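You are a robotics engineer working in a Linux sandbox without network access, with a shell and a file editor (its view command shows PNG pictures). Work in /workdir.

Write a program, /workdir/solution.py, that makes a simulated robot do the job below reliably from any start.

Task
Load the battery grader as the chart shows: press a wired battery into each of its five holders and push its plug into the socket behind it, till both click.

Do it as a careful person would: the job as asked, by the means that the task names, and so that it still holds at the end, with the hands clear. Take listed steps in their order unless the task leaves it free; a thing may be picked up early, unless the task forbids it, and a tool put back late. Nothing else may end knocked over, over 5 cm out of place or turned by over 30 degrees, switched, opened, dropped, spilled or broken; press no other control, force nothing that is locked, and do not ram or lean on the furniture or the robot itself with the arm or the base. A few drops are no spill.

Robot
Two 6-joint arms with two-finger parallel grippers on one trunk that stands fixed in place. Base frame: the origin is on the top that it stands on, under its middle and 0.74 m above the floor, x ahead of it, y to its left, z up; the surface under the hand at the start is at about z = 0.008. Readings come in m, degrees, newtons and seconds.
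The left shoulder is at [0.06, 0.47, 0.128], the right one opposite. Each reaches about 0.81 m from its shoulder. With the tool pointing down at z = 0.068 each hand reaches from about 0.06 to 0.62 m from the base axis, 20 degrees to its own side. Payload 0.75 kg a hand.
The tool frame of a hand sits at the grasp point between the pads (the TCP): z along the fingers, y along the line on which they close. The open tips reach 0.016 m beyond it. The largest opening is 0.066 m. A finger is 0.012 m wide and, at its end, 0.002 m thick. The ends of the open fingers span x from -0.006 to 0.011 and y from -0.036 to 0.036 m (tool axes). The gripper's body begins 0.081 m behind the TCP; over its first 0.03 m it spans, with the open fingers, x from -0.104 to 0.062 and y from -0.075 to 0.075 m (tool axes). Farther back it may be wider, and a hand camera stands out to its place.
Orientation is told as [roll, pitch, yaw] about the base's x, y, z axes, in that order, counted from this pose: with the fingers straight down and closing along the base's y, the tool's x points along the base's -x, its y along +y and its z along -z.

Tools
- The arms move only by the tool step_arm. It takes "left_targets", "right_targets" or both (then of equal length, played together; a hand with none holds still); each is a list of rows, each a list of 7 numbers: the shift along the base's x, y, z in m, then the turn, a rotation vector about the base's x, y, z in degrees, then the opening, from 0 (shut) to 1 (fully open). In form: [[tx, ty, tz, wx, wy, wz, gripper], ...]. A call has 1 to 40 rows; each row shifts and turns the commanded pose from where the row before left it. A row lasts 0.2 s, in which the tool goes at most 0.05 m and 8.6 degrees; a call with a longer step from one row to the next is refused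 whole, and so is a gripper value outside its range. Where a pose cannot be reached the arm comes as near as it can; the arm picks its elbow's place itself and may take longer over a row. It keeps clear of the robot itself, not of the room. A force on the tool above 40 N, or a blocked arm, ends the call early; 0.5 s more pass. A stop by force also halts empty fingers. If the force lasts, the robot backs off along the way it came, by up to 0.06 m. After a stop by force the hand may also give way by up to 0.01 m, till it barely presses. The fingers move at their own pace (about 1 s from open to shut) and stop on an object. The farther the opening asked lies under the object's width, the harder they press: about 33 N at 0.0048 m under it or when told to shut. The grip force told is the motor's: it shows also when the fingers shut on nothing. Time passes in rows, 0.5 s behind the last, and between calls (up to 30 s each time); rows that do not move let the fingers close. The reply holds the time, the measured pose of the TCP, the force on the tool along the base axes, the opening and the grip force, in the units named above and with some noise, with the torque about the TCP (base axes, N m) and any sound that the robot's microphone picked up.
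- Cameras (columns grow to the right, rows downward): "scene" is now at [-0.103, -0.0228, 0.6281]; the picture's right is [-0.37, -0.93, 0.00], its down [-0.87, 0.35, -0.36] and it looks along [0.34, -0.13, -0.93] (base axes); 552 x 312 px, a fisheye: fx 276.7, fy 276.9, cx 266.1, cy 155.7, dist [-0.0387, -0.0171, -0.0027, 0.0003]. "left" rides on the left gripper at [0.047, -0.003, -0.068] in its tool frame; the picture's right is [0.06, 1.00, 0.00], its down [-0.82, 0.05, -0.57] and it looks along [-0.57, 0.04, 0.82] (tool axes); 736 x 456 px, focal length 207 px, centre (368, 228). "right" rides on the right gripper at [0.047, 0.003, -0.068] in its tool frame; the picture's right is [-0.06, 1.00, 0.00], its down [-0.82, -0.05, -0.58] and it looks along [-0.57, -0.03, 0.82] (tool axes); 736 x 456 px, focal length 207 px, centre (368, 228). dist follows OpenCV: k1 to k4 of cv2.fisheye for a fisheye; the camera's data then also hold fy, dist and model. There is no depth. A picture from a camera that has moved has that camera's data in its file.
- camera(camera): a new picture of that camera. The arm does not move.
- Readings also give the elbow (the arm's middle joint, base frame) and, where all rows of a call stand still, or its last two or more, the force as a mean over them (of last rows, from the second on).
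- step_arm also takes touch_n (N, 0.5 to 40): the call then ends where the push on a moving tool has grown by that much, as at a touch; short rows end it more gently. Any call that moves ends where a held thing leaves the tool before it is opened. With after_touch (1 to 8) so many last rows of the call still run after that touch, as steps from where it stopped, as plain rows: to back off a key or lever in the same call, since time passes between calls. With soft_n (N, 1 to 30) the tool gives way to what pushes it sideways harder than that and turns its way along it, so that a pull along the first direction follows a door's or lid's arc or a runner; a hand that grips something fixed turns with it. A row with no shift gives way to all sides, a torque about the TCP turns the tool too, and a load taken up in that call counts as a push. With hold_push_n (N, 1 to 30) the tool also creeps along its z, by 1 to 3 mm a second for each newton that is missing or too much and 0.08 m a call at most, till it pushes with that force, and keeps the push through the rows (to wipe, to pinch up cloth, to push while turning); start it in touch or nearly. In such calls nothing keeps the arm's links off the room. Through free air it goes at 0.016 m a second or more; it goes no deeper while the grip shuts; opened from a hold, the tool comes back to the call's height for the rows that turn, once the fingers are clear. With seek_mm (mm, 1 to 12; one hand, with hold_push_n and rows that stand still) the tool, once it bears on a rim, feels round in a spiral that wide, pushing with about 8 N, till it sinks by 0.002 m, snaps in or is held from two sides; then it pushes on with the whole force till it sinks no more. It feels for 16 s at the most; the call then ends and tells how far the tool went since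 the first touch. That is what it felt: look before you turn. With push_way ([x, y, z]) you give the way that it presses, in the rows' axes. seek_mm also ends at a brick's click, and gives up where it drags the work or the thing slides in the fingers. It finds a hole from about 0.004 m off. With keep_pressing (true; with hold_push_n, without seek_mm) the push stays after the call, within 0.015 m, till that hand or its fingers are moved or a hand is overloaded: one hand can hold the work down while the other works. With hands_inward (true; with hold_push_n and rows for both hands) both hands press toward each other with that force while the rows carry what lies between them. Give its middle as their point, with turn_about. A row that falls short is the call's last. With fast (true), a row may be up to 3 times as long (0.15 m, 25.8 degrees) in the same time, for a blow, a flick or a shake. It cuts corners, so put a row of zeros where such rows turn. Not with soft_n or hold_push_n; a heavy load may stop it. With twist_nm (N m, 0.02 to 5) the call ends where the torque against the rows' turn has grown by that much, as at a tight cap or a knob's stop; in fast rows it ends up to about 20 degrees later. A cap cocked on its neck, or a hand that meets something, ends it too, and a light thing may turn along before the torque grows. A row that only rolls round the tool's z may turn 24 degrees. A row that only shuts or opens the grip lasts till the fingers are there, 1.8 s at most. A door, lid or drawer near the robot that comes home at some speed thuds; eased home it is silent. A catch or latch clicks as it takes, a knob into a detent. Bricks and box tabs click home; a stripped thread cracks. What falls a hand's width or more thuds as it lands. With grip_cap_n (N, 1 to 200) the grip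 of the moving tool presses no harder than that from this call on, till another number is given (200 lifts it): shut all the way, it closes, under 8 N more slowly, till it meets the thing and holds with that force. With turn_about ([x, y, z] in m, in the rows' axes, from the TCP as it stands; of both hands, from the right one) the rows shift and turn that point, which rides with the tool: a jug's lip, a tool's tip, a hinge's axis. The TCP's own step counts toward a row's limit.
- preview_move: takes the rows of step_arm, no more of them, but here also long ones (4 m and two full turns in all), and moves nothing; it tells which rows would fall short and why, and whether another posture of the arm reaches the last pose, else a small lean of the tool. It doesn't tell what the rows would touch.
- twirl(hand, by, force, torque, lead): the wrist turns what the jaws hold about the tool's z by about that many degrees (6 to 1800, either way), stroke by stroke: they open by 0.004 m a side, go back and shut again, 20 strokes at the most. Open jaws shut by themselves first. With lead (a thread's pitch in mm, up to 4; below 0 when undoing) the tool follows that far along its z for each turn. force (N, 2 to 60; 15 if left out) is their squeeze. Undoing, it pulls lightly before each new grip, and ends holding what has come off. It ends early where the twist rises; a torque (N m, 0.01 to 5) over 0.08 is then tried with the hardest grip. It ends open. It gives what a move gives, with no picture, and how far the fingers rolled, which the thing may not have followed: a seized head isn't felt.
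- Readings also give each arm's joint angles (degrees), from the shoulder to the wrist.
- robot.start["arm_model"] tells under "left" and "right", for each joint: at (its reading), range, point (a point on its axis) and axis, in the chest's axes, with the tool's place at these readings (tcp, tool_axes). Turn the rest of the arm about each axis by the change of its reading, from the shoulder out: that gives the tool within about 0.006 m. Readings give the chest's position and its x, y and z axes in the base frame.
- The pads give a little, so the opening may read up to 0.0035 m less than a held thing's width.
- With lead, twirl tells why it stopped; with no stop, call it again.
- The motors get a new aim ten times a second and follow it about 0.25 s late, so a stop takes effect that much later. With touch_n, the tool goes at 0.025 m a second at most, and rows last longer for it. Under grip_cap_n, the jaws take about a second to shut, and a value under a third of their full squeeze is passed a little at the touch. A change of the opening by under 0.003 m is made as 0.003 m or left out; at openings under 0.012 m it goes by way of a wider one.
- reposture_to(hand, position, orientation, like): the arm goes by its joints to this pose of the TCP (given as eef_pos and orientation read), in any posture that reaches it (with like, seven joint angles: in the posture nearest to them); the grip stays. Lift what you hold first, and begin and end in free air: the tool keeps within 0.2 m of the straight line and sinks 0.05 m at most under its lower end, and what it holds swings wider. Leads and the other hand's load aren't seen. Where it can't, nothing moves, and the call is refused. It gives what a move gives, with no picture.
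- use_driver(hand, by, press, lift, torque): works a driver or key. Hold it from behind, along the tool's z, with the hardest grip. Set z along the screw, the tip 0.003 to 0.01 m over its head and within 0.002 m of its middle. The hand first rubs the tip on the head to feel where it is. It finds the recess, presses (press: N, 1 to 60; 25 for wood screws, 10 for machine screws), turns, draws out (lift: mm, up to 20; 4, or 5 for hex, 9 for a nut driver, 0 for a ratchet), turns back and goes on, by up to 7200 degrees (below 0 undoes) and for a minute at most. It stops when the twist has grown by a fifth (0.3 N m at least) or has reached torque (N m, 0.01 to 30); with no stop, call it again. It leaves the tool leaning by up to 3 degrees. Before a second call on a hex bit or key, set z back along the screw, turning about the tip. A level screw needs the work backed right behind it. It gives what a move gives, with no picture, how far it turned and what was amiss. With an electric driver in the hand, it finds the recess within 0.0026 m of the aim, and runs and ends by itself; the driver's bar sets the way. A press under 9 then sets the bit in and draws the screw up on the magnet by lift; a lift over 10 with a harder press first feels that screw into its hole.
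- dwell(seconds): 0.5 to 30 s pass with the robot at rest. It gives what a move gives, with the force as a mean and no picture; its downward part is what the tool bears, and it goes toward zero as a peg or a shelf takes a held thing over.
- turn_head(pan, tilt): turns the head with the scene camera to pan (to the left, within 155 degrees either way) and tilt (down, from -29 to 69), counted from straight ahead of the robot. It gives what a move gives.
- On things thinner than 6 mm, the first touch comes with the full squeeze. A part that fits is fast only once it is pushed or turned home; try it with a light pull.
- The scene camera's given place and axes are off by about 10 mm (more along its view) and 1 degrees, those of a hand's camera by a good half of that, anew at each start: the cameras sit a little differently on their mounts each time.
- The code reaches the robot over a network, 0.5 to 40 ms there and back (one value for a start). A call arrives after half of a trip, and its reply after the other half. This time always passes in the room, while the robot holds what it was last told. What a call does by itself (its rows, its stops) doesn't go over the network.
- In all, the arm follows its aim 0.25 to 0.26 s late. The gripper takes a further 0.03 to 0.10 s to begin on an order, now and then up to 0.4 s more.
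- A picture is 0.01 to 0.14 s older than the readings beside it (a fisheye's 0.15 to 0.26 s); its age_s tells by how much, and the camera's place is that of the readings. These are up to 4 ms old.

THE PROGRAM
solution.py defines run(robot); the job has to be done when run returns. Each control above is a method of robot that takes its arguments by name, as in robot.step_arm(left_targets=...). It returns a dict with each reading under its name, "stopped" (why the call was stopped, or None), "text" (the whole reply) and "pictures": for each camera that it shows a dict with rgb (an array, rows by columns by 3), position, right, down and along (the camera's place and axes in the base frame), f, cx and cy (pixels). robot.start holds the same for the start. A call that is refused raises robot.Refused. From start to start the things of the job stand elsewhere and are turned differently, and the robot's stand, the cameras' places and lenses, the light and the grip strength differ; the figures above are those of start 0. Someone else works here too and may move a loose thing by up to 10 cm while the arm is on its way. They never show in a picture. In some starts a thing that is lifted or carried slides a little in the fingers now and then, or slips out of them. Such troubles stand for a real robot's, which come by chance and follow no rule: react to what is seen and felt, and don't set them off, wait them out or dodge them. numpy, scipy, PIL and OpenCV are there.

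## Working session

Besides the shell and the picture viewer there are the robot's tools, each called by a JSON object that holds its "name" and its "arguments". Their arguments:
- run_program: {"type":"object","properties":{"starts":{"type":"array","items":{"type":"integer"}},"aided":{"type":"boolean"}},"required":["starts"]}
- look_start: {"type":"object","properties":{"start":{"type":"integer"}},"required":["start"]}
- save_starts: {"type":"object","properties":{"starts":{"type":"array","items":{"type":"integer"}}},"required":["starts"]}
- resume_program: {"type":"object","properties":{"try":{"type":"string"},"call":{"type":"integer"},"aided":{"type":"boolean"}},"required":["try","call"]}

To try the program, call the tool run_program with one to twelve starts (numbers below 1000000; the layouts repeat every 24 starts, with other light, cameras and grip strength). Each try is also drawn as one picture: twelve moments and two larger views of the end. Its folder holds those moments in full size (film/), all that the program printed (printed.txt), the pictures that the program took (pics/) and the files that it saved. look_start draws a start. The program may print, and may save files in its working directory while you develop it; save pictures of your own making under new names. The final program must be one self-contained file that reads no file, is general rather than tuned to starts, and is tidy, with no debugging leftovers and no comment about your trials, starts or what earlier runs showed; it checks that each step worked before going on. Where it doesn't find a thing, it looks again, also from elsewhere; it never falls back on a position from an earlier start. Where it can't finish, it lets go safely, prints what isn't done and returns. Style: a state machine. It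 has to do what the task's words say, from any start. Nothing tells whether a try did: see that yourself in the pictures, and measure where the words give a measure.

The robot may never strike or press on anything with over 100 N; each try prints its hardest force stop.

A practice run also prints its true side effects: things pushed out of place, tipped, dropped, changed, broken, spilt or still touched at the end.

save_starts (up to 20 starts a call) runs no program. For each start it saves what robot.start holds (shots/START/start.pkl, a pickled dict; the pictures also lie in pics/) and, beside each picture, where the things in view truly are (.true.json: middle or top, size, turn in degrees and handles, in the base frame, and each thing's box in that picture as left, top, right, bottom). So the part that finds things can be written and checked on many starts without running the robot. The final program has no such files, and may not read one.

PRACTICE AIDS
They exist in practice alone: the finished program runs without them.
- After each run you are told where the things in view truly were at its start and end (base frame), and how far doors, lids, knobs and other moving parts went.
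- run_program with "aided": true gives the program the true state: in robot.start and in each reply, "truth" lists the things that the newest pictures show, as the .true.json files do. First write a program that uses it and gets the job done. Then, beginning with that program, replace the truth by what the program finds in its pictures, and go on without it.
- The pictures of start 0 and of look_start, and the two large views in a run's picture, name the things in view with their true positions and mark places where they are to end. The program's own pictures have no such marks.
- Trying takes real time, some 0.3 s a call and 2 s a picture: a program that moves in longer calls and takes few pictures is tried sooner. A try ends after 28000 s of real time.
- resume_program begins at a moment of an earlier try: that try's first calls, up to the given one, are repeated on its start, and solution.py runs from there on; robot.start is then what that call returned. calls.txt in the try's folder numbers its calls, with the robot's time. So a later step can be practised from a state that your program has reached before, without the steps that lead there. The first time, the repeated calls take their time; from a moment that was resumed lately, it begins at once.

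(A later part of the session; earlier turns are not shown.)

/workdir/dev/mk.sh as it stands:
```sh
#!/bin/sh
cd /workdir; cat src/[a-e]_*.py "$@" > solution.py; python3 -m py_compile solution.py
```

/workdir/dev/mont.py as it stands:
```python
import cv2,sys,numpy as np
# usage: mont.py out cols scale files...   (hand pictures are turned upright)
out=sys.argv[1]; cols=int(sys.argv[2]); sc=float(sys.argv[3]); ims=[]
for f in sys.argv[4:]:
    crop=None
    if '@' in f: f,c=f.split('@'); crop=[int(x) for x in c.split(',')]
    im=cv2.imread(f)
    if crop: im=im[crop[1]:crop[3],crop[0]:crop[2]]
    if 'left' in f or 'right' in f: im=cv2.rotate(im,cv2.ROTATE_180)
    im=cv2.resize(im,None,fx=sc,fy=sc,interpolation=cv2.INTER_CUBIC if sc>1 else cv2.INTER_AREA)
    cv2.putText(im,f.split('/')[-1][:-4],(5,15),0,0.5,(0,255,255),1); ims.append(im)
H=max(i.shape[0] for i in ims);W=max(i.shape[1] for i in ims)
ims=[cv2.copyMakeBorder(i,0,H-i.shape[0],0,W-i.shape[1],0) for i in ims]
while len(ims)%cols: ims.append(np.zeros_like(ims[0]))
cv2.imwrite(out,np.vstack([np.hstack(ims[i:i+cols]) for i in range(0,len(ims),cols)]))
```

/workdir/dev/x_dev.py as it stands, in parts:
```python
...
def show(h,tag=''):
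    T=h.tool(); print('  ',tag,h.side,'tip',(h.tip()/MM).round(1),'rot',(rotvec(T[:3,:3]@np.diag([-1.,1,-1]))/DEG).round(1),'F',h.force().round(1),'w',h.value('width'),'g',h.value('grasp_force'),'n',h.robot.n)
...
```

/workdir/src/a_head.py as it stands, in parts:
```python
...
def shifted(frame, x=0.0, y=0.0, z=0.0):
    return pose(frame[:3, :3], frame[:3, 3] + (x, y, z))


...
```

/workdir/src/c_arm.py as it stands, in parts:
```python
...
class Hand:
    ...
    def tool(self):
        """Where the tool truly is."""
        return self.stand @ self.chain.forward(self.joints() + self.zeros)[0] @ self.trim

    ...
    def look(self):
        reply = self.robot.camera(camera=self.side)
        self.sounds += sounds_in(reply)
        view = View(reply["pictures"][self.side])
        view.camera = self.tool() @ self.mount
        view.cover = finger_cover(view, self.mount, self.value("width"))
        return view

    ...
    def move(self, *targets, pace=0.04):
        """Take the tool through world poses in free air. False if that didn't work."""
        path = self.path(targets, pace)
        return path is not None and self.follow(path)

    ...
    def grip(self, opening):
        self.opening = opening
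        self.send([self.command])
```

View /tmp/m.png

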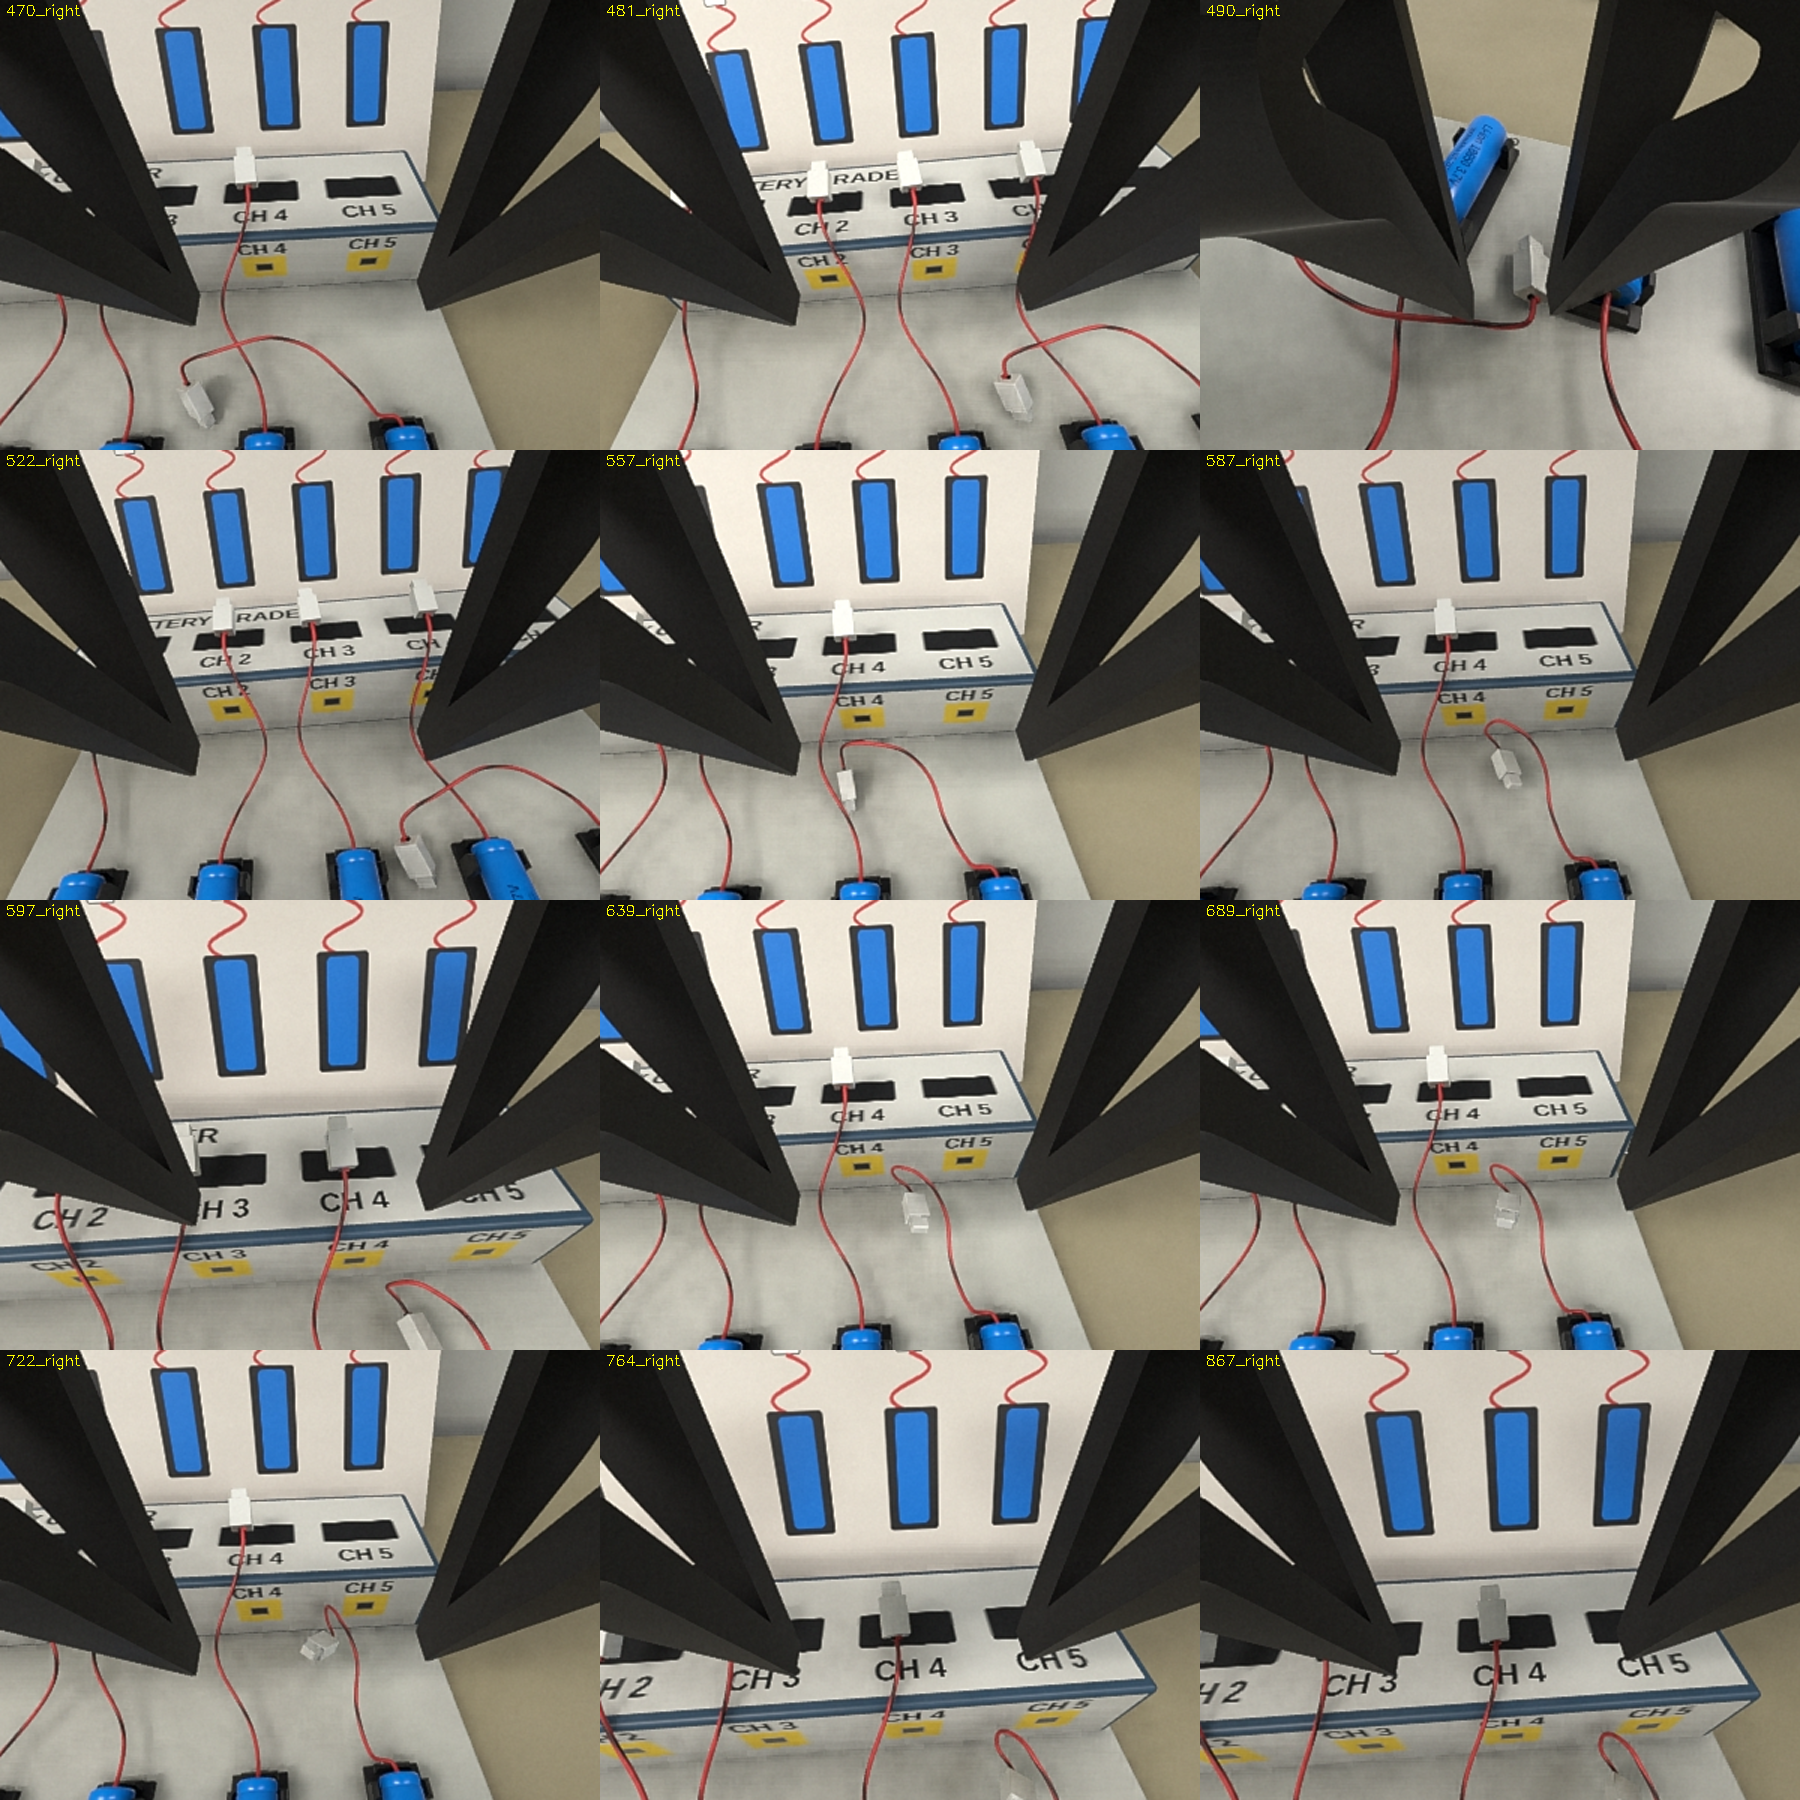

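```bash
cd /workdir; cat src/c_arm.py
```

```text
# ---------------------------------------------------------------------------- arms

STIFFNESS = np.array([85.0, 240.0, 125.0, 65.0, 115.0, 30.0])  # of the joints, in N m per radian
BLOCKED_N, FIRM_N = 16, 22


def sounds_in(reply):
    return re.findall(r"heard: (.*)", reply.get("text", ""))


class Chain:
    """The kinematics of an arm, in the base frame."""

    def __init__(self, model, chest):
        self.used = [i for i, (low, high) in enumerate(model["range"]) if high > low]
        self.axes = unit(np.array(model["axis"])[self.used]) @ chest[:3, :3].T
        self.points = apply(chest, np.array(model["point"])[self.used])
        self.zero = np.array(model["at"])[self.used] * DEG
        self.limits = np.array(model["range"])[self.used] * DEG
        turn = Rotation.from_matrix(np.array(model["tool_axes"]).T).as_matrix()
        self.tool = chest @ pose(turn, model["tcp"])
        self.shoulder = self.points[1]
        self.wrist = apply(inv(self.tool), self.points[4])
        self.length = np.linalg.norm(np.diff(self.points[[1, 2, 4]], axis=0), axis=1).sum()

    def forward(self, joints, point=None):
        """The tool's pose, and how each joint nudges it (or a point of it)."""
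        frame, axes, points = np.eye(4), [], []
        for axis, place, angle in zip(self.axes, self.points, joints - self.zero):
            axes.append(frame[:3, :3] @ axis)
            points.append(apply(frame, place))
            turn = rot(axis * angle)
            frame = frame @ pose(turn, place - turn @ place)
        frame = frame @ self.tool
        point = frame[:3, 3] if point is None else apply(frame, point)
        return frame, np.hstack([axes, np.cross(axes, point - np.array(points))]).T

    def inverse(self, target, joints):
        """The joint angles for a tool pose in the posture of `joints`, or None."""
        for _ in range(30):
            frame, jacobian = self.forward(joints)
            miss = between(frame, target)
            if np.abs(miss).max() < 2e-5:
                return joints
            step = np.linalg.solve(jacobian.T @ jacobian + 1e-6 * np.eye(6), jacobian.T @ miss)
            joints = joints + step / max(1, np.abs(step).max() / 0.4)
        return None

    def solve(self, target):
        """The joint angles for a tool pose in the arm's usual posture, or None."""
        if self.stretch(target) > 1:
            return None
        joints = self.zero.copy()
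        was, goal = (apply(frame, self.wrist) - self.points[0] for frame in (self.tool, target))
        joints[0] += wrap(np.arctan2(goal[1], goal[0]) - np.arctan2(was[1], was[0])) * self.axes[0][2]
        frame, jacobian = self.forward(joints)
        was, goal = frame[:, 1], target[:, 1]
        joints[5] += (np.arctan2(goal[1], goal[0]) - np.arctan2(was[1], was[0])) * np.sign(jacobian[2, 5])
        joints = self.inverse(target, wrap(joints))
        return None if joints is None else wrap(joints)

    def stretch(self, frame):
        """How much of the arm's length the tool pose takes."""
        return np.linalg.norm(apply(frame, self.wrist) - self.shoulder) / self.length

    def allows(self, joints, margin=3 * DEG):
        return bool(np.all((joints > self.limits[:, 0] + margin) & (joints < self.limits[:, 1] - margin)))


class Slack:
    """How far each joint rests behind its aim: its sag, plus or minus its friction. A Kalman filter."""

    def __init__(self):
        self.state = np.c_[np.zeros(6), (0.28, 0.6, 0.42, 0.2, 0.12, 0.15)] * DEG
        self.doubt = np.tile(np.diag(np.square((1.0 * DEG, 0.1 * DEG))), (6, 1, 1))

    def lead(self, way):
        return self.state[:, 0] + way * self.state[:, 1]

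    def rest(self, joints, aims):
        """Where the joints come to rest for each of these aims, for a few likely frictions."""
        friction = self.state[:, 1] + np.array([-0.07, 0, 0.07])[:, None, None] * DEG
        return np.clip(joints, aims - self.state[:, 0] - friction, aims - self.state[:, 0] + friction)

    def learn(self, lag, moved, travel):
        """Take in the lag after a move in free air; `travel` is the largest turn of a joint."""
        self.doubt += np.diag(np.square((0.02 * DEG + 0.05 * travel, 0.01 * DEG + 0.002 * min(travel, 0.4))))
        for joint, (sag, friction) in enumerate(self.state):
            stuck = abs(moved[joint]) < 0.025 * DEG
            slope = np.array([1, np.sign(lag[joint] - sag if stuck else moved[joint])])
            surprise = lag[joint] + stuck * slope[1] * 0.1 * DEG - slope @ (sag, friction)
            if stuck and surprise * slope[1] < 0:
                continue
            spread = self.doubt[joint] @ slope
            gain = spread / (slope @ spread + (0.12 * DEG) ** 2)
            self.state[joint] += gain * surprise
            self.doubt[joint] -= np.outer(gain, spread)
        self.state[:, 1] = np.clip(self.state[:, 1], 0.08 * DEG, 1.3 * DEG)


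class Hand:
    """An arm with its gripper and camera, moved and read in the world frame.

    The readings are off by the joints' zero errors and by the camera's mount. These and the
    robot's place are estimated from every picture of the grader, by a Kalman filter.
    """

    def __init__(self, robot, side):
        self.robot, self.side, self.reply = robot, side, robot.start
        start = robot.start
        chest = pose(Rotation.from_matrix(np.array(start["chest axes"]).T).as_matrix(), start["chest position"])
        self.chain = Chain(start["arm_model"][side], chest)
        self.command, self.opening = self.reading(), FULL_OPENING
        self.mount = inv(self.reading()) @ View(start["pictures"][side]).told
        self.stand = np.eye(4)
        self.zeros = np.zeros(6)
        self.trim = np.eye(4)
        self.doubt = np.diag(np.square(np.r_[np.array([0.5, 0.5, 0.6, 2.5, 2.5, 3.0]) * DEG,
                                             3 * DEG, 0.03, 0.03, 1 * MM, [0.5 * DEG] * 3]))
        self.slack = Slack()
        self.sounds = []

    # Readings.

    def value(self, name):
        return self.reply[f"{self.side}_{name}"]

    def reading(self):
        turn = Rotation.from_euler("xyz", self.value("orientation"), degrees=True).as_matrix()
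        return pose(turn @ np.diag([-1.0, 1.0, -1.0]), self.value("eef_pos"))

    def joints(self):
        """The joint angles, to the finer steps of the tool's reading."""
        coarse = np.array(self.value("joint angles"))[self.chain.used] * DEG
        frame, jacobian = self.chain.forward(coarse)
        weights = np.array([1 / (0.1 * DEG)] * 3 + [1 / (0.15 * MM)] * 3)
        rows = np.vstack([jacobian * weights[:, None], np.eye(6) / (0.1 * DEG)])
        miss = np.r_[between(frame, self.reading()) * weights, np.zeros(6)]
        return coarse + np.linalg.lstsq(rows, miss, rcond=None)[0]

    def clicked(self):
        return any(word in sound for sound in self.sounds for word in ("snap", "click"))

    def force(self):
        return self.stand[:3, :3] @ self.value("force")

    def tool(self):
        """Where the tool truly is."""
        return self.stand @ self.chain.forward(self.joints() + self.zeros)[0] @ self.trim

    def tip(self):
        return apply(self.tool(), TIP)

    def joints_for(self, target):
        """The joint readings at which the tool truly is at target, or None."""
        joints = self.chain.solve(inv(self.stand) @ target @ inv(self.trim))
        if joints is None or not self.chain.allows(joints - self.zeros):
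            return None
        return joints - self.zeros

    def stretch(self, target):
        return self.chain.stretch(inv(self.stand) @ target @ inv(self.trim))

    def leaning(self, target, place=None):
        """A world pose, leant about a place or its fingertips as far toward the shoulder as the arm's length demands."""
        place = apply(target, TIP) if place is None else np.array(place)
        axis = unit(np.cross((0, 0, 1), apply(self.stand, self.chain.shoulder) - place))
        leant = [pose(turn, place - turn @ place) @ target for turn in map(rot, np.outer(np.arange(0, 42, 3) * DEG, axis))]
        return next((tool for tool in leant if self.stretch(tool) < 0.95), leant[-1])

    # Pictures.

    def look(self):
        reply = self.robot.camera(camera=self.side)
        self.sounds += sounds_in(reply)
        view = View(reply["pictures"][self.side])
        view.camera = self.tool() @ self.mount
        view.cover = finger_cover(view, self.mount, self.value("width"))
        return view

    def look_from(self, station, place):
        """A picture of a place from a world pose, or from as near to it as the arm's length allows; None if it can't go."""
        target = self.leaning(station, place)
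        target = shifted(target, z=apply(station, TIP)[2] - apply(target, TIP)[2])
        if not (self.reaches(target) and self.move(target)):
            return None
        view = self.look()
        self.find_grader(view)
        return view

    def find_mount(self, view):
        """Find the camera's place on the hand from the open fingers. True if that worked."""
        outline = finger_outline(self.value("width"))
        spread = [0.5 * DEG] * 3 + [0.008] * 3
        shifts = 0.007 * (np.indices((3, 3, 3)).reshape(3, -1).T - 1)
        fits = [Fit(view, outline, self.mount, pose(None, shift), spread, (16, 8, 4, 2, 2), TIP)
                for shift in shifts]
        best = max(fits, key=lambda fit: fit.count)
        if best.count >= 46:
            self.mount = inv(best.pose) @ self.mount
        return best.count >= 46

    def find_grader(self, view, guess=None, reaches=(6, 3, 2)):
        """Correct the hand's pose by the grader in a picture. True if it was seen well enough."""
        camera = view.camera if guess is None else guess
        spread = np.r_[[1 * DEG] * 3, [3 * MM] * 3] * (1 if guess is None else 4)
        fit = Fit(view, grader_outline, camera, np.eye(4), spread, reaches, camera[:3, 3])
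        if fit.count < 25:
            return False
        view.camera = inv(fit.pose) @ camera
        self._learn(view.camera, np.linalg.inv(fit.information))
        return True

    def _learn(self, camera, noise):
        joints = self.joints()
        noise = noise + np.diag(np.square([0.25 * DEG] * 3 + [0.8 * MM] * 3))
        self.trim = np.eye(4)
        turn = self.stand[:3, :3]
        frame, jacobian = self.chain.forward(joints + self.zeros, self.mount[:3, 3])
        tool = self.stand @ frame
        expected = tool @ self.mount
        slopes = np.zeros((6, 13))
        slopes[:, :6] = np.vstack([turn @ jacobian[:3], turn @ jacobian[3:]])
        slopes[:, 6] = np.r_[0, 0, 1, np.cross((0, 0, 1), expected[:3, 3] - self.stand[:3, 3])]
        slopes[3:, 7:10] = np.eye(3)
        lever = expected[:3, 3] - apply(tool, TIP)
        slopes[:, 10:] = np.vstack([tool[:3, :3], np.cross(tool[:3, :3].T, lever).T])
        gain = self.doubt @ slopes.T @ np.linalg.inv(slopes @ self.doubt @ slopes.T + noise)
        change = gain @ between(expected, camera)
        self.doubt = self.doubt - gain @ slopes @ self.doubt
        self.zeros = self.zeros + change[:6]
        self.stand = nudged(self.stand, np.r_[0, 0, change[6:10]])
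        self.mount = pose(rot(change[10:]), TIP - rot(change[10:]) @ TIP) @ self.mount
        self.trim = inv(self.tool()) @ camera @ inv(self.mount)

    # Moves.

    def grip_value(self):
        return float(np.clip(self.opening / FULL_OPENING, 0, 1))

    def rows(self, frames, pace):
        """Rows that take the commanded pose through frames, `pace` m a row at the most."""
        rows, last = [], self.command
        grip = self.grip_value()
        for frame in frames:
            step = between(last, frame)
            count = int(np.ceil(max(1, np.linalg.norm(step[3:]) / pace, np.linalg.norm(step[:3]) / (8.4 * DEG))))
            rows += [[*map(float, step[3:] / count), *map(float, step[:3] / count / DEG), grip]] * count
            last = frame
        return rows

    def send(self, frames, pace=0.048):
        """Command the tool through base frames. False if it was stopped or fell short."""
        rows = self.rows(frames, pace)
        for first in range(0, len(rows), 40):
            self.reply = self.robot.step_arm(**{f"{self.side}_targets": rows[first:first + 40]})
            self.sounds += sounds_in(self.reply)
            if self.reply["stopped"] or "out of reach" in self.reply["text"]:
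                self.command = self.reading()
                return False
        self.command = frames[-1]
        return True

    def path(self, targets, pace):
        """Joint readings, a row apart, on straight lines through world poses; None if out of reach."""
        path, last = [], self.joints()
        for target in targets:
            joints = self.joints_for(target)
            if joints is None:
                return None
            frames = [self.chain.forward(last + t * (joints - last))[0] for t in np.linspace(0, 1, 5)]
            turn = max(np.linalg.norm(between(a, b)[:3]) for a, b in zip(frames, frames[1:]))
            start, shift = frames[0][:3, 3], frames[-1][:3, 3] - frames[0][:3, 3]
            count = int(max(np.linalg.norm(shift) / pace, 4 * turn / (7 * DEG))) + 1
            for t in np.arange(1, count + 1) / count:
                curved = last + t * (joints - last)
                straight = self.chain.inverse(pose(self.chain.forward(curved)[0][:3, :3], start + t * shift), curved)
                path.append(curved if straight is None else straight)
            last = joints
        return path

    def can_link(self, targets):
        """Whether the joints lead through these world poses without a flip."""
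        last = None
        for target in targets:
            joints = self.joints_for(target) if self.stretch(target) < 0.965 else None
            if joints is None or joints[4] < 15 * DEG or last is not None and np.abs(joints - last).max() > 150 * DEG:
                return False
            last = joints
        return True

    def reaches(self, *targets):
        """Whether the arm can go through these world poses from where it is."""
        path = self.path(targets, 0.1) if max(map(self.stretch, targets)) < 0.97 else None
        if path is None:
            return False
        keep = np.unique(np.linspace(len(path) - 1, 0, 36).round().astype(int))
        frames = [self.command] + [self.chain.forward(path[i])[0] for i in keep]
        steps = [between(a, b) for a, b in zip(frames, frames[1:])]
        rows = [[*map(float, step[3:]), *map(float, step[:3] / DEG), self.grip_value()] for step in steps]
        try:
            return "every row is in reach" in self.robot.preview_move(**{f"{self.side}_targets": rows})["text"]
        except self.robot.Refused:
            return False

    def follow(self, path):
        """Take the joints along a path, leading each by its lag, and come to rest."""
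        before = last = self.joints()
        frames, way = [], np.zeros(6)
        for joints in path:
            way = np.where(np.abs(joints - last) > 0.02 * DEG, np.sign(joints - last), way)
            aim = joints + self.slack.lead(way)
            frames.append(self.chain.forward(aim)[0])
            last = joints
        if not self.send(frames + frames[-1:] * (1 if len(path) == 1 else 2)):
            return False
        return self._came_to_rest(aim, before, way if len(path) > 1 else None)

    def _came_to_rest(self, aim, before, way=None):
        """Learn from the lag that a move has left. False if something is in the hand's way."""
        if np.linalg.norm(self.force()) > BLOCKED_N:
            return False
        now = self.joints()
        self.slack.learn(aim - now, now - before if way is None else way, np.abs(now - before).max())
        return True

    def move(self, *targets, pace=0.04):
        """Take the tool through world poses in free air. False if that didn't work."""
        path = self.path(targets, pace)
        return path is not None and self.follow(path)

    def off_line(self, target, point, way):
        """How far a point of the tool is short of a world pose, and how it misses the line that leads there."""
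        miss = apply(target, point) - apply(self.tool(), point)
        return miss @ way, miss - (miss @ way) * way

    def stepped(self, command, step):
        return shifted(command, *(self.stand[:3, :3].T @ step))

    def approach(self, target, point, way, run_up):
        """Bring a point of the tool to a world pose along a straight line. False if that didn't work.

        The run-up takes up the joints' friction, and the small steps after it turn no joint back.
        """
        for _ in range(3):
            if not all(self.move(shifted(target, *(-back * way)), pace=0.015) for back in (run_up + 0.008, run_up)):
                return False
            for _ in range(12):
                short, aside = self.off_line(target, point, way)
                size = np.linalg.norm(aside)
                if short < 0.8 * MM:
                    break
                step = min(short, 2 * MM) * way + (size / 2 if size < 1.5 * MM else min(size, 2 * MM)) * unit(aside)
                if not self.send([self.stepped(self.command, step)] * 2):
                    return False
            if short < 2 * MM and size < 1.2 * MM:
                return True
        return short < 2 * MM and size < 2.5 * MM

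    def press(self, target, point, way, forces, entered=np.inf, stay=False):
        """Push a point of the tool along `way` to a world pose, with one force after the other. True at a click.

        The arm is far softer in some directions than in others. So it aims only a little ahead,
        and the force comes from leading each joint by the torque that it has to give.
        A click is followed by one last, firm push. It does not push firmly while more than `entered` short.
        """
        command, aimed = self.command, self.off_line(target, point, way)[0]
        self.sounds.clear()
        for force in forces:
            clicked = self.clicked()
            force = FIRM_N * way if clicked else force
            short, aside = self.off_line(target, point, way)
            if short > entered and force @ way >= FIRM_N and not clicked:
                break
            step = aimed - np.clip(short - 1.5 * MM, 0, max(aimed, 0))
            command, aimed = self.stepped(command, step * way + 0.4 * aside * (force @ way < 2)), aimed - step
            joints = self.joints()
            aim = self.chain.inverse(command, joints)
            torques = self.chain.forward(joints, point)[1][3:].T @ self.stand[:3, :3].T @ force
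            if aim is None or not self.send([self.chain.forward(aim + torques / STIFFNESS)[0]] * 2):
                break
            TRAIL.append(trail(self, target, point, way, force))
            if clicked:
                break
        if not stay:
            self.relax()
        return self.clicked()

    def relax(self):
        """Stop pushing, and stay."""
        self.send([self.chain.forward(self.joints() + self.slack.lead(0))[0]] * 2, 0.015)

    def creep(self, target):
        """Bring the fingertips closer to those of a world pose by a pure shift, which jitters least."""
        before = self.joints()
        aim = self.chain.inverse(self.command, before)
        slopes = self.stand[:3, :3] @ self.chain.forward(before, TIP)[1].reshape(2, 3, 6)
        per_shift = np.linalg.inv(self.chain.forward(before)[1])[:, 3:]
        turn = between(self.tool(), target)[:3]
        miss = apply(target, TIP) - self.tip()
        shift = self.stand[:3, :3].T @ miss
        for size in (4 * MM, 1.5 * MM, 0.5 * MM, 0.15 * MM):
            shifts = shift + size * GRID
            moved = self.slack.rest(before, aim + shifts @ per_shift.T) - before
            cost = (np.sum((moved @ slopes[1].T - miss) ** 2, axis=-1)
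                    + np.sum((0.03 * (moved @ slopes[0].T - turn)) ** 2, axis=-1)).mean(axis=0)
            shift = shifts[np.argmin(cost)]
        return self.send([shifted(self.command, *shift)] * 2) and self._came_to_rest(aim + per_shift @ shift, before)

    def settle(self, target, tolerance, tries):
        """Move to a world pose and correct until the fingertips are there. False if they aren't near."""
        miss = np.inf
        for enough in [tolerance] * (tries - 1) + [2 * tolerance] * 3:
            if not (self.creep(target) if miss < 3 * MM else self.move(target, pace=0.015)):
                return False
            miss = np.linalg.norm(self.tip() - apply(target, TIP))
            if miss < enough:
                break
        return miss < 3 * tolerance

    def grip(self, opening):
        self.opening = opening
        self.send([self.command])
```

```bash
cd /workdir; cat dev/drv.py dev/x_dev.py dev/res.py; cat /tmp/exp.py
```

```text
import copy
NSB=[0]; DATA=[]; JOB=None; SAVED={}; TRAIL=[]; STOP=None
LOG=open('log.txt','w'); _print=print
def print(*a):
    _print(*a,file=LOG); LOG.flush()
    if isinstance(a[0],str) and a[0].split(':')[0] in State.__members__ and ':' in a[0]:
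        NSB[0]+=1; show(JOB.hand)
        if NSB[0]<=10: _print('SETBACK',JOB.robot.n,JOB.channel,*a)
    if isinstance(a[0],str) and a[0].startswith('Not done'): _print(*a)
def note(*a): print('   ',*a)
KEEP=('held','pinched','home','pregrasp','plug')
def keep(tag,P,views):
    if tag in KEEP: DATA.append((tag,P,[packed(v,JOB.hand) for v in views]))
def frozen(job,state):
    d={k:v for k,v in job.__dict__.items() if k not in('robot','hands','hand','loose','seated','battery','views')}
    N=lambda b:dict(b.__dict__,views=None); d['bats']=([dict(N(b),inspected=False) for b in job.loose],{k:N(b) for k,b in job.seated.items()},job.battery and N(job.battery))
    hs={}
    for s,h in job.hands.items():
        e={k:v for k,v in h.__dict__.items() if k not in('robot','chain','slack','last_fit')}
        e['reply']={k:v for k,v in h.reply.items() if k not in('pictures','truth')}
        hs[s]=(e,copy.deepcopy(h.chain.__dict__),copy.deepcopy(h.slack.__dict__))
    return pickle.dumps((state.name,d,hs,job.hand.side))
def thawed(robot,blob):
    name,d,hs,side=pickle.loads(blob); job=Job(robot); lo,se,ba=d.pop('bats'); job.__dict__.update(d); job.hands={}
    def B(e): b=Battery(e['spot'],e['side']); b.__dict__.update(e); return b
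    job.loose=[B(e) for e in lo]; job.seated={k:B(e) for k,e in se.items()}; job.battery=ba and B(ba)
    for s,(e,c,k) in hs.items():
        h=Hand.__new__(Hand); h.__dict__.update(e); h.robot=robot; h.chain=Chain.__new__(Chain); h.chain.__dict__.update(c); h.slack=Slack(); h.slack.__dict__.update(k); job.hands[s]=h
    job.hand=job.hands[side]; return job,State[name]
def run(robot):
    global JOB
    if 'RESUME' in globals():
        Hand.__init__=lambda s,*a:None
        JOB,state=thawed(Logged(robot,RESUME[0]),zlib.decompress(base64.b64decode(RESUME[1])))
    else: JOB,state=Job(Logged(robot)),State.FIND_GRADER
    job=JOB
    try:
        while state:
            print(state.name,job.robot.n,job.hand.side,job.channel); SAVED[job.robot.n]=frozen(job,state)
            if STOP and STOP(job,state): break
            state=job.step(state)
    finally: pickle.dump(DATA,open('data.pkl','wb')); pickle.dump(SAVED,open('states.pkl','wb')); _print('seated',sorted(job.seated),'plugged',job.plugged)
_relax=Hand.relax
def relax(s):
    if TRAIL: note(' '.join(TRAIL)); TRAIL.clear()
    _relax(s)
Hand.relax=relax
import pickle,traceback,base64,zlib,time
np.set_printoptions(suppress=True,precision=4,linewidth=170)
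class Logged:
    """dev: counts every call"""
    def __init__(s,robot,n=0): s.r=robot; s.start=robot.start; s.Refused=robot.Refused; s.n=n; s.last=robot.start; s.truth={}
    def __getattr__(s,name):
        f=getattr(s.r,name)
        def call(**k):
            out=f(**k); s.n+=1; s.last=out
            if name=='preview_move' and 'every row' not in out['text']: print('   preview',out['text'][:150])
            if name=='step_arm' and (out['stopped'] or 'out of reach' in out['text'] or 'heard' in out['text']):
                print('   [%d]'%s.n,[l[:160] for l in out['text'].split('\n') if l.startswith(('heard','stopped')) or 'out of reach' in l])
            return out
        return call
def show(h,tag=''):
    T=h.tool(); print('  ',tag,h.side,'tip',(h.tip()/MM).round(1),'rot',(rotvec(T[:3,:3]@np.diag([-1.,1,-1]))/DEG).round(1),'F',h.force().round(1),'w',h.value('width'),'g',h.value('grasp_force'),'n',h.robot.n)
def pp(P): return '%s %s'%((P[:3,3]/MM).round(1),Rotation.from_matrix(P[:3,:3]).as_euler('ZYX',degrees=True).round(1))
def truth(h,name):
    return [dict(t,w=apply(h.stand,t['centre'])) for t in h.robot.last.get('truth',[]) if name in t['name']]
def packed(v,h): return dict(camera=v.camera,jpg=cv2.imencode('.jpg',v.rgb.astype(np.uint8),[1,98,cv2.IMWRITE_JPEG_SAMPLING_FACTOR,cv2.IMWRITE_JPEG_SAMPLING_FACTOR_444])[1].tobytes(),focal=v.focal,centre=v.centre,tool=h.tool(),width=h.value('width'),mount=h.mount,side=h.side,stand=h.stand,n=h.robot.n,truth=h.robot.last.get('truth'))
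def near_truth(h,name,p):
    T=[t for t in truth(h,name) if np.linalg.norm(t['w']-p)<0.03]
    return min(T,key=lambda t:np.linalg.norm(t['w']-p)) if T else None
def trail(h,target,point,way,force):
    p=apply(h.tool(),point); out='%d:(%.1f %.1f %.1f|%.0f)'%(force@way,*((p-apply(target,point))/MM),-h.force()@way)
    t=near_truth(h,'wired battery',p) if way[2] else None
    return out+('[%.1f %.1f %.1f]'%tuple((t['w']-apply(target,point))/MM) if t else '')
import pickle,zlib,base64,sys
b=pickle.load(open(f'/workdir/runs/{sys.argv[1]}/states.pkl','rb'))[int(sys.argv[2])]
open('/tmp/res.py','w').write('RESUME=(%d,%r)\n'%(int(sys.argv[2]),base64.b64encode(zlib.compress(b)).decode()))
_belongs=belongs
def belongs(views,plug,lead):
    out=_belongs(views,plug,lead)
    note('belongs',out,round(1000*np.linalg.norm(np.diff(np.vstack([lead[:-3:3], plug[:3, 3]]), axis=0), axis=1).sum()))
    return out
```

```bash
cd /workdir; cat src/a_head.py
```

```text
"""Load the battery grader: a battery into each holder, its plug into the socket behind.

Lengths are in metres and angles in radians unless a name says otherwise. "World" is the
grader's frame: its origin lies on the bench under the middle holder, x points to the sockets.
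"""
import re
from collections import Counter
from enum import Enum
from itertools import product

import cv2
import numpy as np
from scipy import ndimage
from scipy.spatial.transform import Rotation

DEG = np.pi / 180
MM = 0.001
AHEAD, DOWN = np.array([1.0, 0, 0]), np.array([0, 0, -1.0])
GRID = np.indices((5, 5, 5)).reshape(3, -1).T - 2.0

# The grader.
CHANNEL_Y = 0.066 * np.arange(2, -3, -1)
GRADER_X, GRADER_HALF_Y = (-0.057, 0.205), 0.179
PLATE_Z = 0.008
HOLDER_HALF = (0.0378, 0.0138)
HOLDER_Z = 0.011
PANEL_X = 0.1247
SOCKET_Z = 0.0335
TOP_Z = 0.059
MARK_HALF = (0.01365, 0.0101)
HOLE_HALF = (0.0048, 0.0029)

# A wired battery. The x axes of battery and plug point away from the battery's free end.
CELL_HALF = 0.0325
CELL_R = 0.009
LEAD_LENGTH = 0.144
PLUG_BODY = np.array([(0, -6, -4), (17, 6, 4)]) * MM
PLUG_NOSE = np.array([(17, -4.3, -2.4), (24, 4.3, 2.4)]) * MM
NOSE_TIP = PLUG_NOSE[1] * (1, 0, 0)
ROOT_CORNER = np.array([0, 2.5, 0.5]) * MM

# The gripper, in the tool frame: the middle of the fingers' end edges, their largest opening,
# sections through a finger (z, least and greatest x, thickness), and corners of the body.
TIP = np.array([0.0035, 0.0, 0.016])
FULL_OPENING = 0.066
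FINGER_SECTIONS = np.array([(16, -1.4, 8.5, 2), (-50, -27, 27, 29), (-81, -20, 20, 28)]) * MM
BODY_CORNERS = np.array([(30, 80, -78), (-30, 80, -78), (30, 80, -110), (62, 15, -58), (-104, 25, -85), (-104, 25, -130)]) * MM


# ---------------------------------------------------------------------------- geometry

def rot(vector):
    """Rotation matrix of a rotation vector."""
    return cv2.Rodrigues(np.asarray(vector, float))[0]


def rotvec(matrix):
    return Rotation.from_matrix(matrix[:3, :3]).as_rotvec()


def pose(turn=None, place=(0, 0, 0)):
    out = np.eye(4)
    if turn is not None:
        out[:3, :3] = turn
    out[:3, 3] = place
    return out


def inv(frame):
    return pose(frame[:3, :3].T, -frame[:3, :3].T @ frame[:3, 3])


def apply(frame, points):
    return np.asarray(points, float) @ frame[:3, :3].T + frame[:3, 3]


def shifted(frame, x=0.0, y=0.0, z=0.0):
    return pose(frame[:3, :3], frame[:3, 3] + (x, y, z))


def nudged(frame, step):
    """The frame turned about its origin by step[:3] and shifted by step[3:], in outer axes."""
    return pose(rot(step[:3]) @ frame[:3, :3], frame[:3, 3] + step[3:])


def between(start, end):
    """The step that nudges start into end."""
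    return np.r_[rotvec(end[:3, :3] @ start[:3, :3].T), end[:3, 3] - start[:3, 3]]


def flat_pose(place, yaw):
    return pose(rot((0, 0, yaw)), place)


def pointing(place, way):
    """The pose at place whose x axis runs along way, and whose y axis is level."""
    side = unit(np.cross((0, 0, 1), way))
    return pose(np.stack([unit(way), side, np.cross(unit(way), side)], axis=1), place)


def pitched(frame, angle):
    """The frame with its x axis raised by that angle."""
    return frame @ pose(rot((0, -angle, 0)))


def rolled(frame, angle):
    return frame @ pose(rot((angle, 0, 0)))


def reversed_pose(frame):
    return frame @ flat_pose((0, 0, 0), np.pi)


def twist(plug):
    """How far a plug is rolled from lying flat, either side up."""
    return wrap(2 * np.arctan2(plug[2, 1], plug[2, 2])) / 2


def heading(frame):
    return np.arctan2(frame[1, 0], frame[0, 0])


def wrap(angle):
    return (angle + np.pi) % (2 * np.pi) - np.pi


def unit(vectors):
    return vectors / np.maximum(np.linalg.norm(vectors, axis=-1, keepdims=True), 1e-12)


def tip_pose(place, yaw=0.0, tilt=0.0, roll=0.0):
    """Tool pose with the fingertips at place, facing along yaw, the fingers tilted forward."""
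    turn = rot((0, 0, yaw)) @ rot((roll, 0, 0)) @ rot((0, -tilt, 0)) @ np.diag([-1.0, 1.0, -1.0])
    return pose(turn, np.asarray(place, float) - turn @ TIP)


def tool_angles(tool):
    """Yaw, tilt and roll of a tool pose, as tip_pose takes them."""
    yaw, roll, pitch = Rotation.from_matrix(tool[:3, :3] * (-1, 1, -1)).as_euler("ZXY")
    return np.array([yaw, -pitch, roll])


def drawn_back(tool, gap):
    return tool @ pose(None, (0, 0, -gap))


def distance(a, b):
    """How far apart two poses are, seen from above."""
    return np.linalg.norm(a[:2, 3] - b[:2, 3])


def gaps_between(points, others):
    """How far each of the points is from the nearest of the others."""
    return np.linalg.norm(points[:, None] - others, axis=2).min(axis=1)


def seat_pose(channel):
    """The pose of a battery that is home."""
    return flat_pose((0, CHANNEL_Y[channel], HOLDER_Z + CELL_R), 0)


def socket_pose(channel):
    """The pose of a plug that is home."""
    return flat_pose((PANEL_X - PLUG_BODY[1, 0], CHANNEL_Y[channel], SOCKET_Z), 0)


def ground(points, margin=0.0):
    """The height of the bench or of the loaded grader under world points, its parts grown by a margin."""
    x, y = points[..., 0], np.abs(points[..., 1])
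    grader = (x > GRADER_X[0] - margin) & (x < GRADER_X[1] + margin) & (y < GRADER_HALF_Y + margin)
    holder = (np.abs(x) < HOLDER_HALF[0] + margin) & (np.abs(y[..., None] - CHANNEL_Y).min(axis=-1) < HOLDER_HALF[1] + margin)
    return grader * np.select([x > PANEL_X - margin, holder], [TOP_Z, HOLDER_Z + 2 * CELL_R], PLATE_Z)


def sinking(points):
    """How deep the lowest of some points of a thing lies in the bench or the grader."""
    return np.maximum(np.max(ground(points, -5 * MM) - points[..., 2], axis=-1), 0)


def is_clear(tool, opening):
    """Whether the gripper keeps off the bench and the grader."""
    rings = np.array([[(x, opening / 2 + y, z) for x in (low, high) for y in (0, thick)] for z, low, high, thick in FINGER_SECTIONS])
    parts = np.vstack(rings[:2]), np.vstack(rings[1:]), BODY_CORNERS
    half = np.vstack([np.linspace(*part[np.array(np.triu_indices(len(part), 1))], 16).reshape(-1, 3) for part in parts])
    points = apply(tool, np.vstack([half, half * (1, -1, 1)]))
    return bool(np.all(points[:, 2] > ground(points, 2.5 * MM) - 0.6 * MM))
```

```bash
cd /workdir; cp -r src bak/src_059; python3 dev/res.py 059_start36 284; cat > /tmp/e1.py <<'EOF'
def STOP(job,state):
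    h=job.hand
    h.look(); show(h,'released')
    h.move(shifted(h.tool(),z=0.03),pace=0.015); h.look()
    h.grip(0); show(h,'shut'); h.look()
    h.grip(0.024); h.look()
    h.robot.step_arm(right_targets=[[0,0,0,0,0,0,0]]*2,grip_cap_n=6)
    h.reply=h.robot.last; show(h,'cap6'); h.look()
    h.robot.dwell(seconds=2); h.reply=h.robot.last; show(h,'cap6'); 
    h.grip(0.024); h.look()
    return True
EOF
dev/mk.sh dev/x_dev.py dev/drv.py /tmp/res.py /tmp/e1.py
```

```text
(no output)
```

{"name": "resume_program", "arguments": {"try": "059_start36", "call": 284}}

```text
start 36: the program ran to its end; ended at 321 s after 12 calls; force stops 0; side effects: none; picture: runs/060_start36/film.png
truly, at the start (base frame, m): red battery lead middle [0.242, 0.384, 0.003]; wired battery middle [0.15, 0.343, 0.009], turned -70.0 degrees; white lead plug middle [0.319, 0.404, 0.004], turned -70.0 degrees; red battery lead middle [0.366, 0.316, 0.003]; wired battery middle [0.266, 0.325, 0.009], turned -90.0 degrees; white lead plug middle [0.446, 0.325, 0.004], turned -90.0 degrees; red battery lead middle [0.417, 0.21, 0.003]; wired battery middle [0.318, 0.196, 0.009], turned -86.0 degrees; white lead plug middle [0.497, 0.207, 0.004], turned -86.0 degrees; red battery lead middle [0.286, -0.234, 0.004]; wired battery middle [0.274, -0.221, 0.01], turned 45.0 degrees; white lead plug middle [0.356, -0.257, 0.004], turned -63.0 degrees; red battery lead middle [0.294, -0.392, 0.003]; wired battery middle [0.205, -0.438, 0.009], turned -68.0 degrees; white lead plug middle [0.371, -0.371, 0.004], turned -68.0 degrees; loading chart middle [0.66, -0.033, 0.133], turned -90.0 degrees
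truly, at the end (base frame, m): red battery lead middle [0.423, 0.11, 0.039]; wired battery middle [0.33, 0.102, 0.021], turned -90.0 degrees; white lead plug middle [0.486, 0.11, 0.086], turned -97.0 degrees; red battery lead middle [0.422, 0.026, 0.041]; wired battery middle [0.329, 0.036, 0.021], turned -90.0 degrees; white lead plug middle [0.49, 0.034, 0.082], turned -91.0 degrees; red battery lead middle [0.424, -0.018, 0.041]; wired battery middle [0.331, -0.03, 0.021], turned -90.0 degrees; white lead plug middle [0.491, -0.018, 0.083], turned -83.0 degrees; red battery lead middle [0.439, -0.315, 0.009]; wired battery middle [0.359, -0.297, 0.01], turned 112.0 degrees; white lead plug middle [0.508, -0.318, 0.009], turned -40.0 degrees; wired battery middle [0.33, -0.096, 0.021], turned -90.0 degrees; loading chart middle [0.66, -0.033, 0.133], turned -90.0 degrees
seated [0, 1, 2, 3] plugged set()
```

```bash
cd /workdir; cat runs/060_start36/log.txt; ls runs/060_start36/pics; python3 dev/mont.py /tmp/m.png 3 3 $(for f in $(ls runs/060_start36/pics/*right.png | tail -6); do echo $f@270,170,470,330; done)
```

```text
SURVEY 284 right 4
   released right tip [ 145.5 -261.    43.9] rot [-0.  -2.3  0.3] F [-0.2 -0.3 -1.9] w 0.024 g 0.1 n 285
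   shut right tip [ 146.4 -259.3   74.3] rot [ 0.3 -2.2  0.1] F [0.1 0.3 0.3] w 0.0 g 26.5 n 288
   cap6 right tip [ 147.3 -260.6   77. ] rot [ 0.  -2.6  0.3] F [-0.4  0.2 -1.4] w 0.0 g 0.1 n 292
   cap6 right tip [ 147.3 -260.6   77. ] rot [ 0.  -2.6  0.3] F [-0.8 -0.5 -2. ] w 0.0 g 0.0 n 294
322_right.json
322_right.png
324_right.json
324_right.png
326_right.json
326_right.png
328_right.json
328_right.png
330_right.json
330_right.png
333_right.json
333_right.png
```

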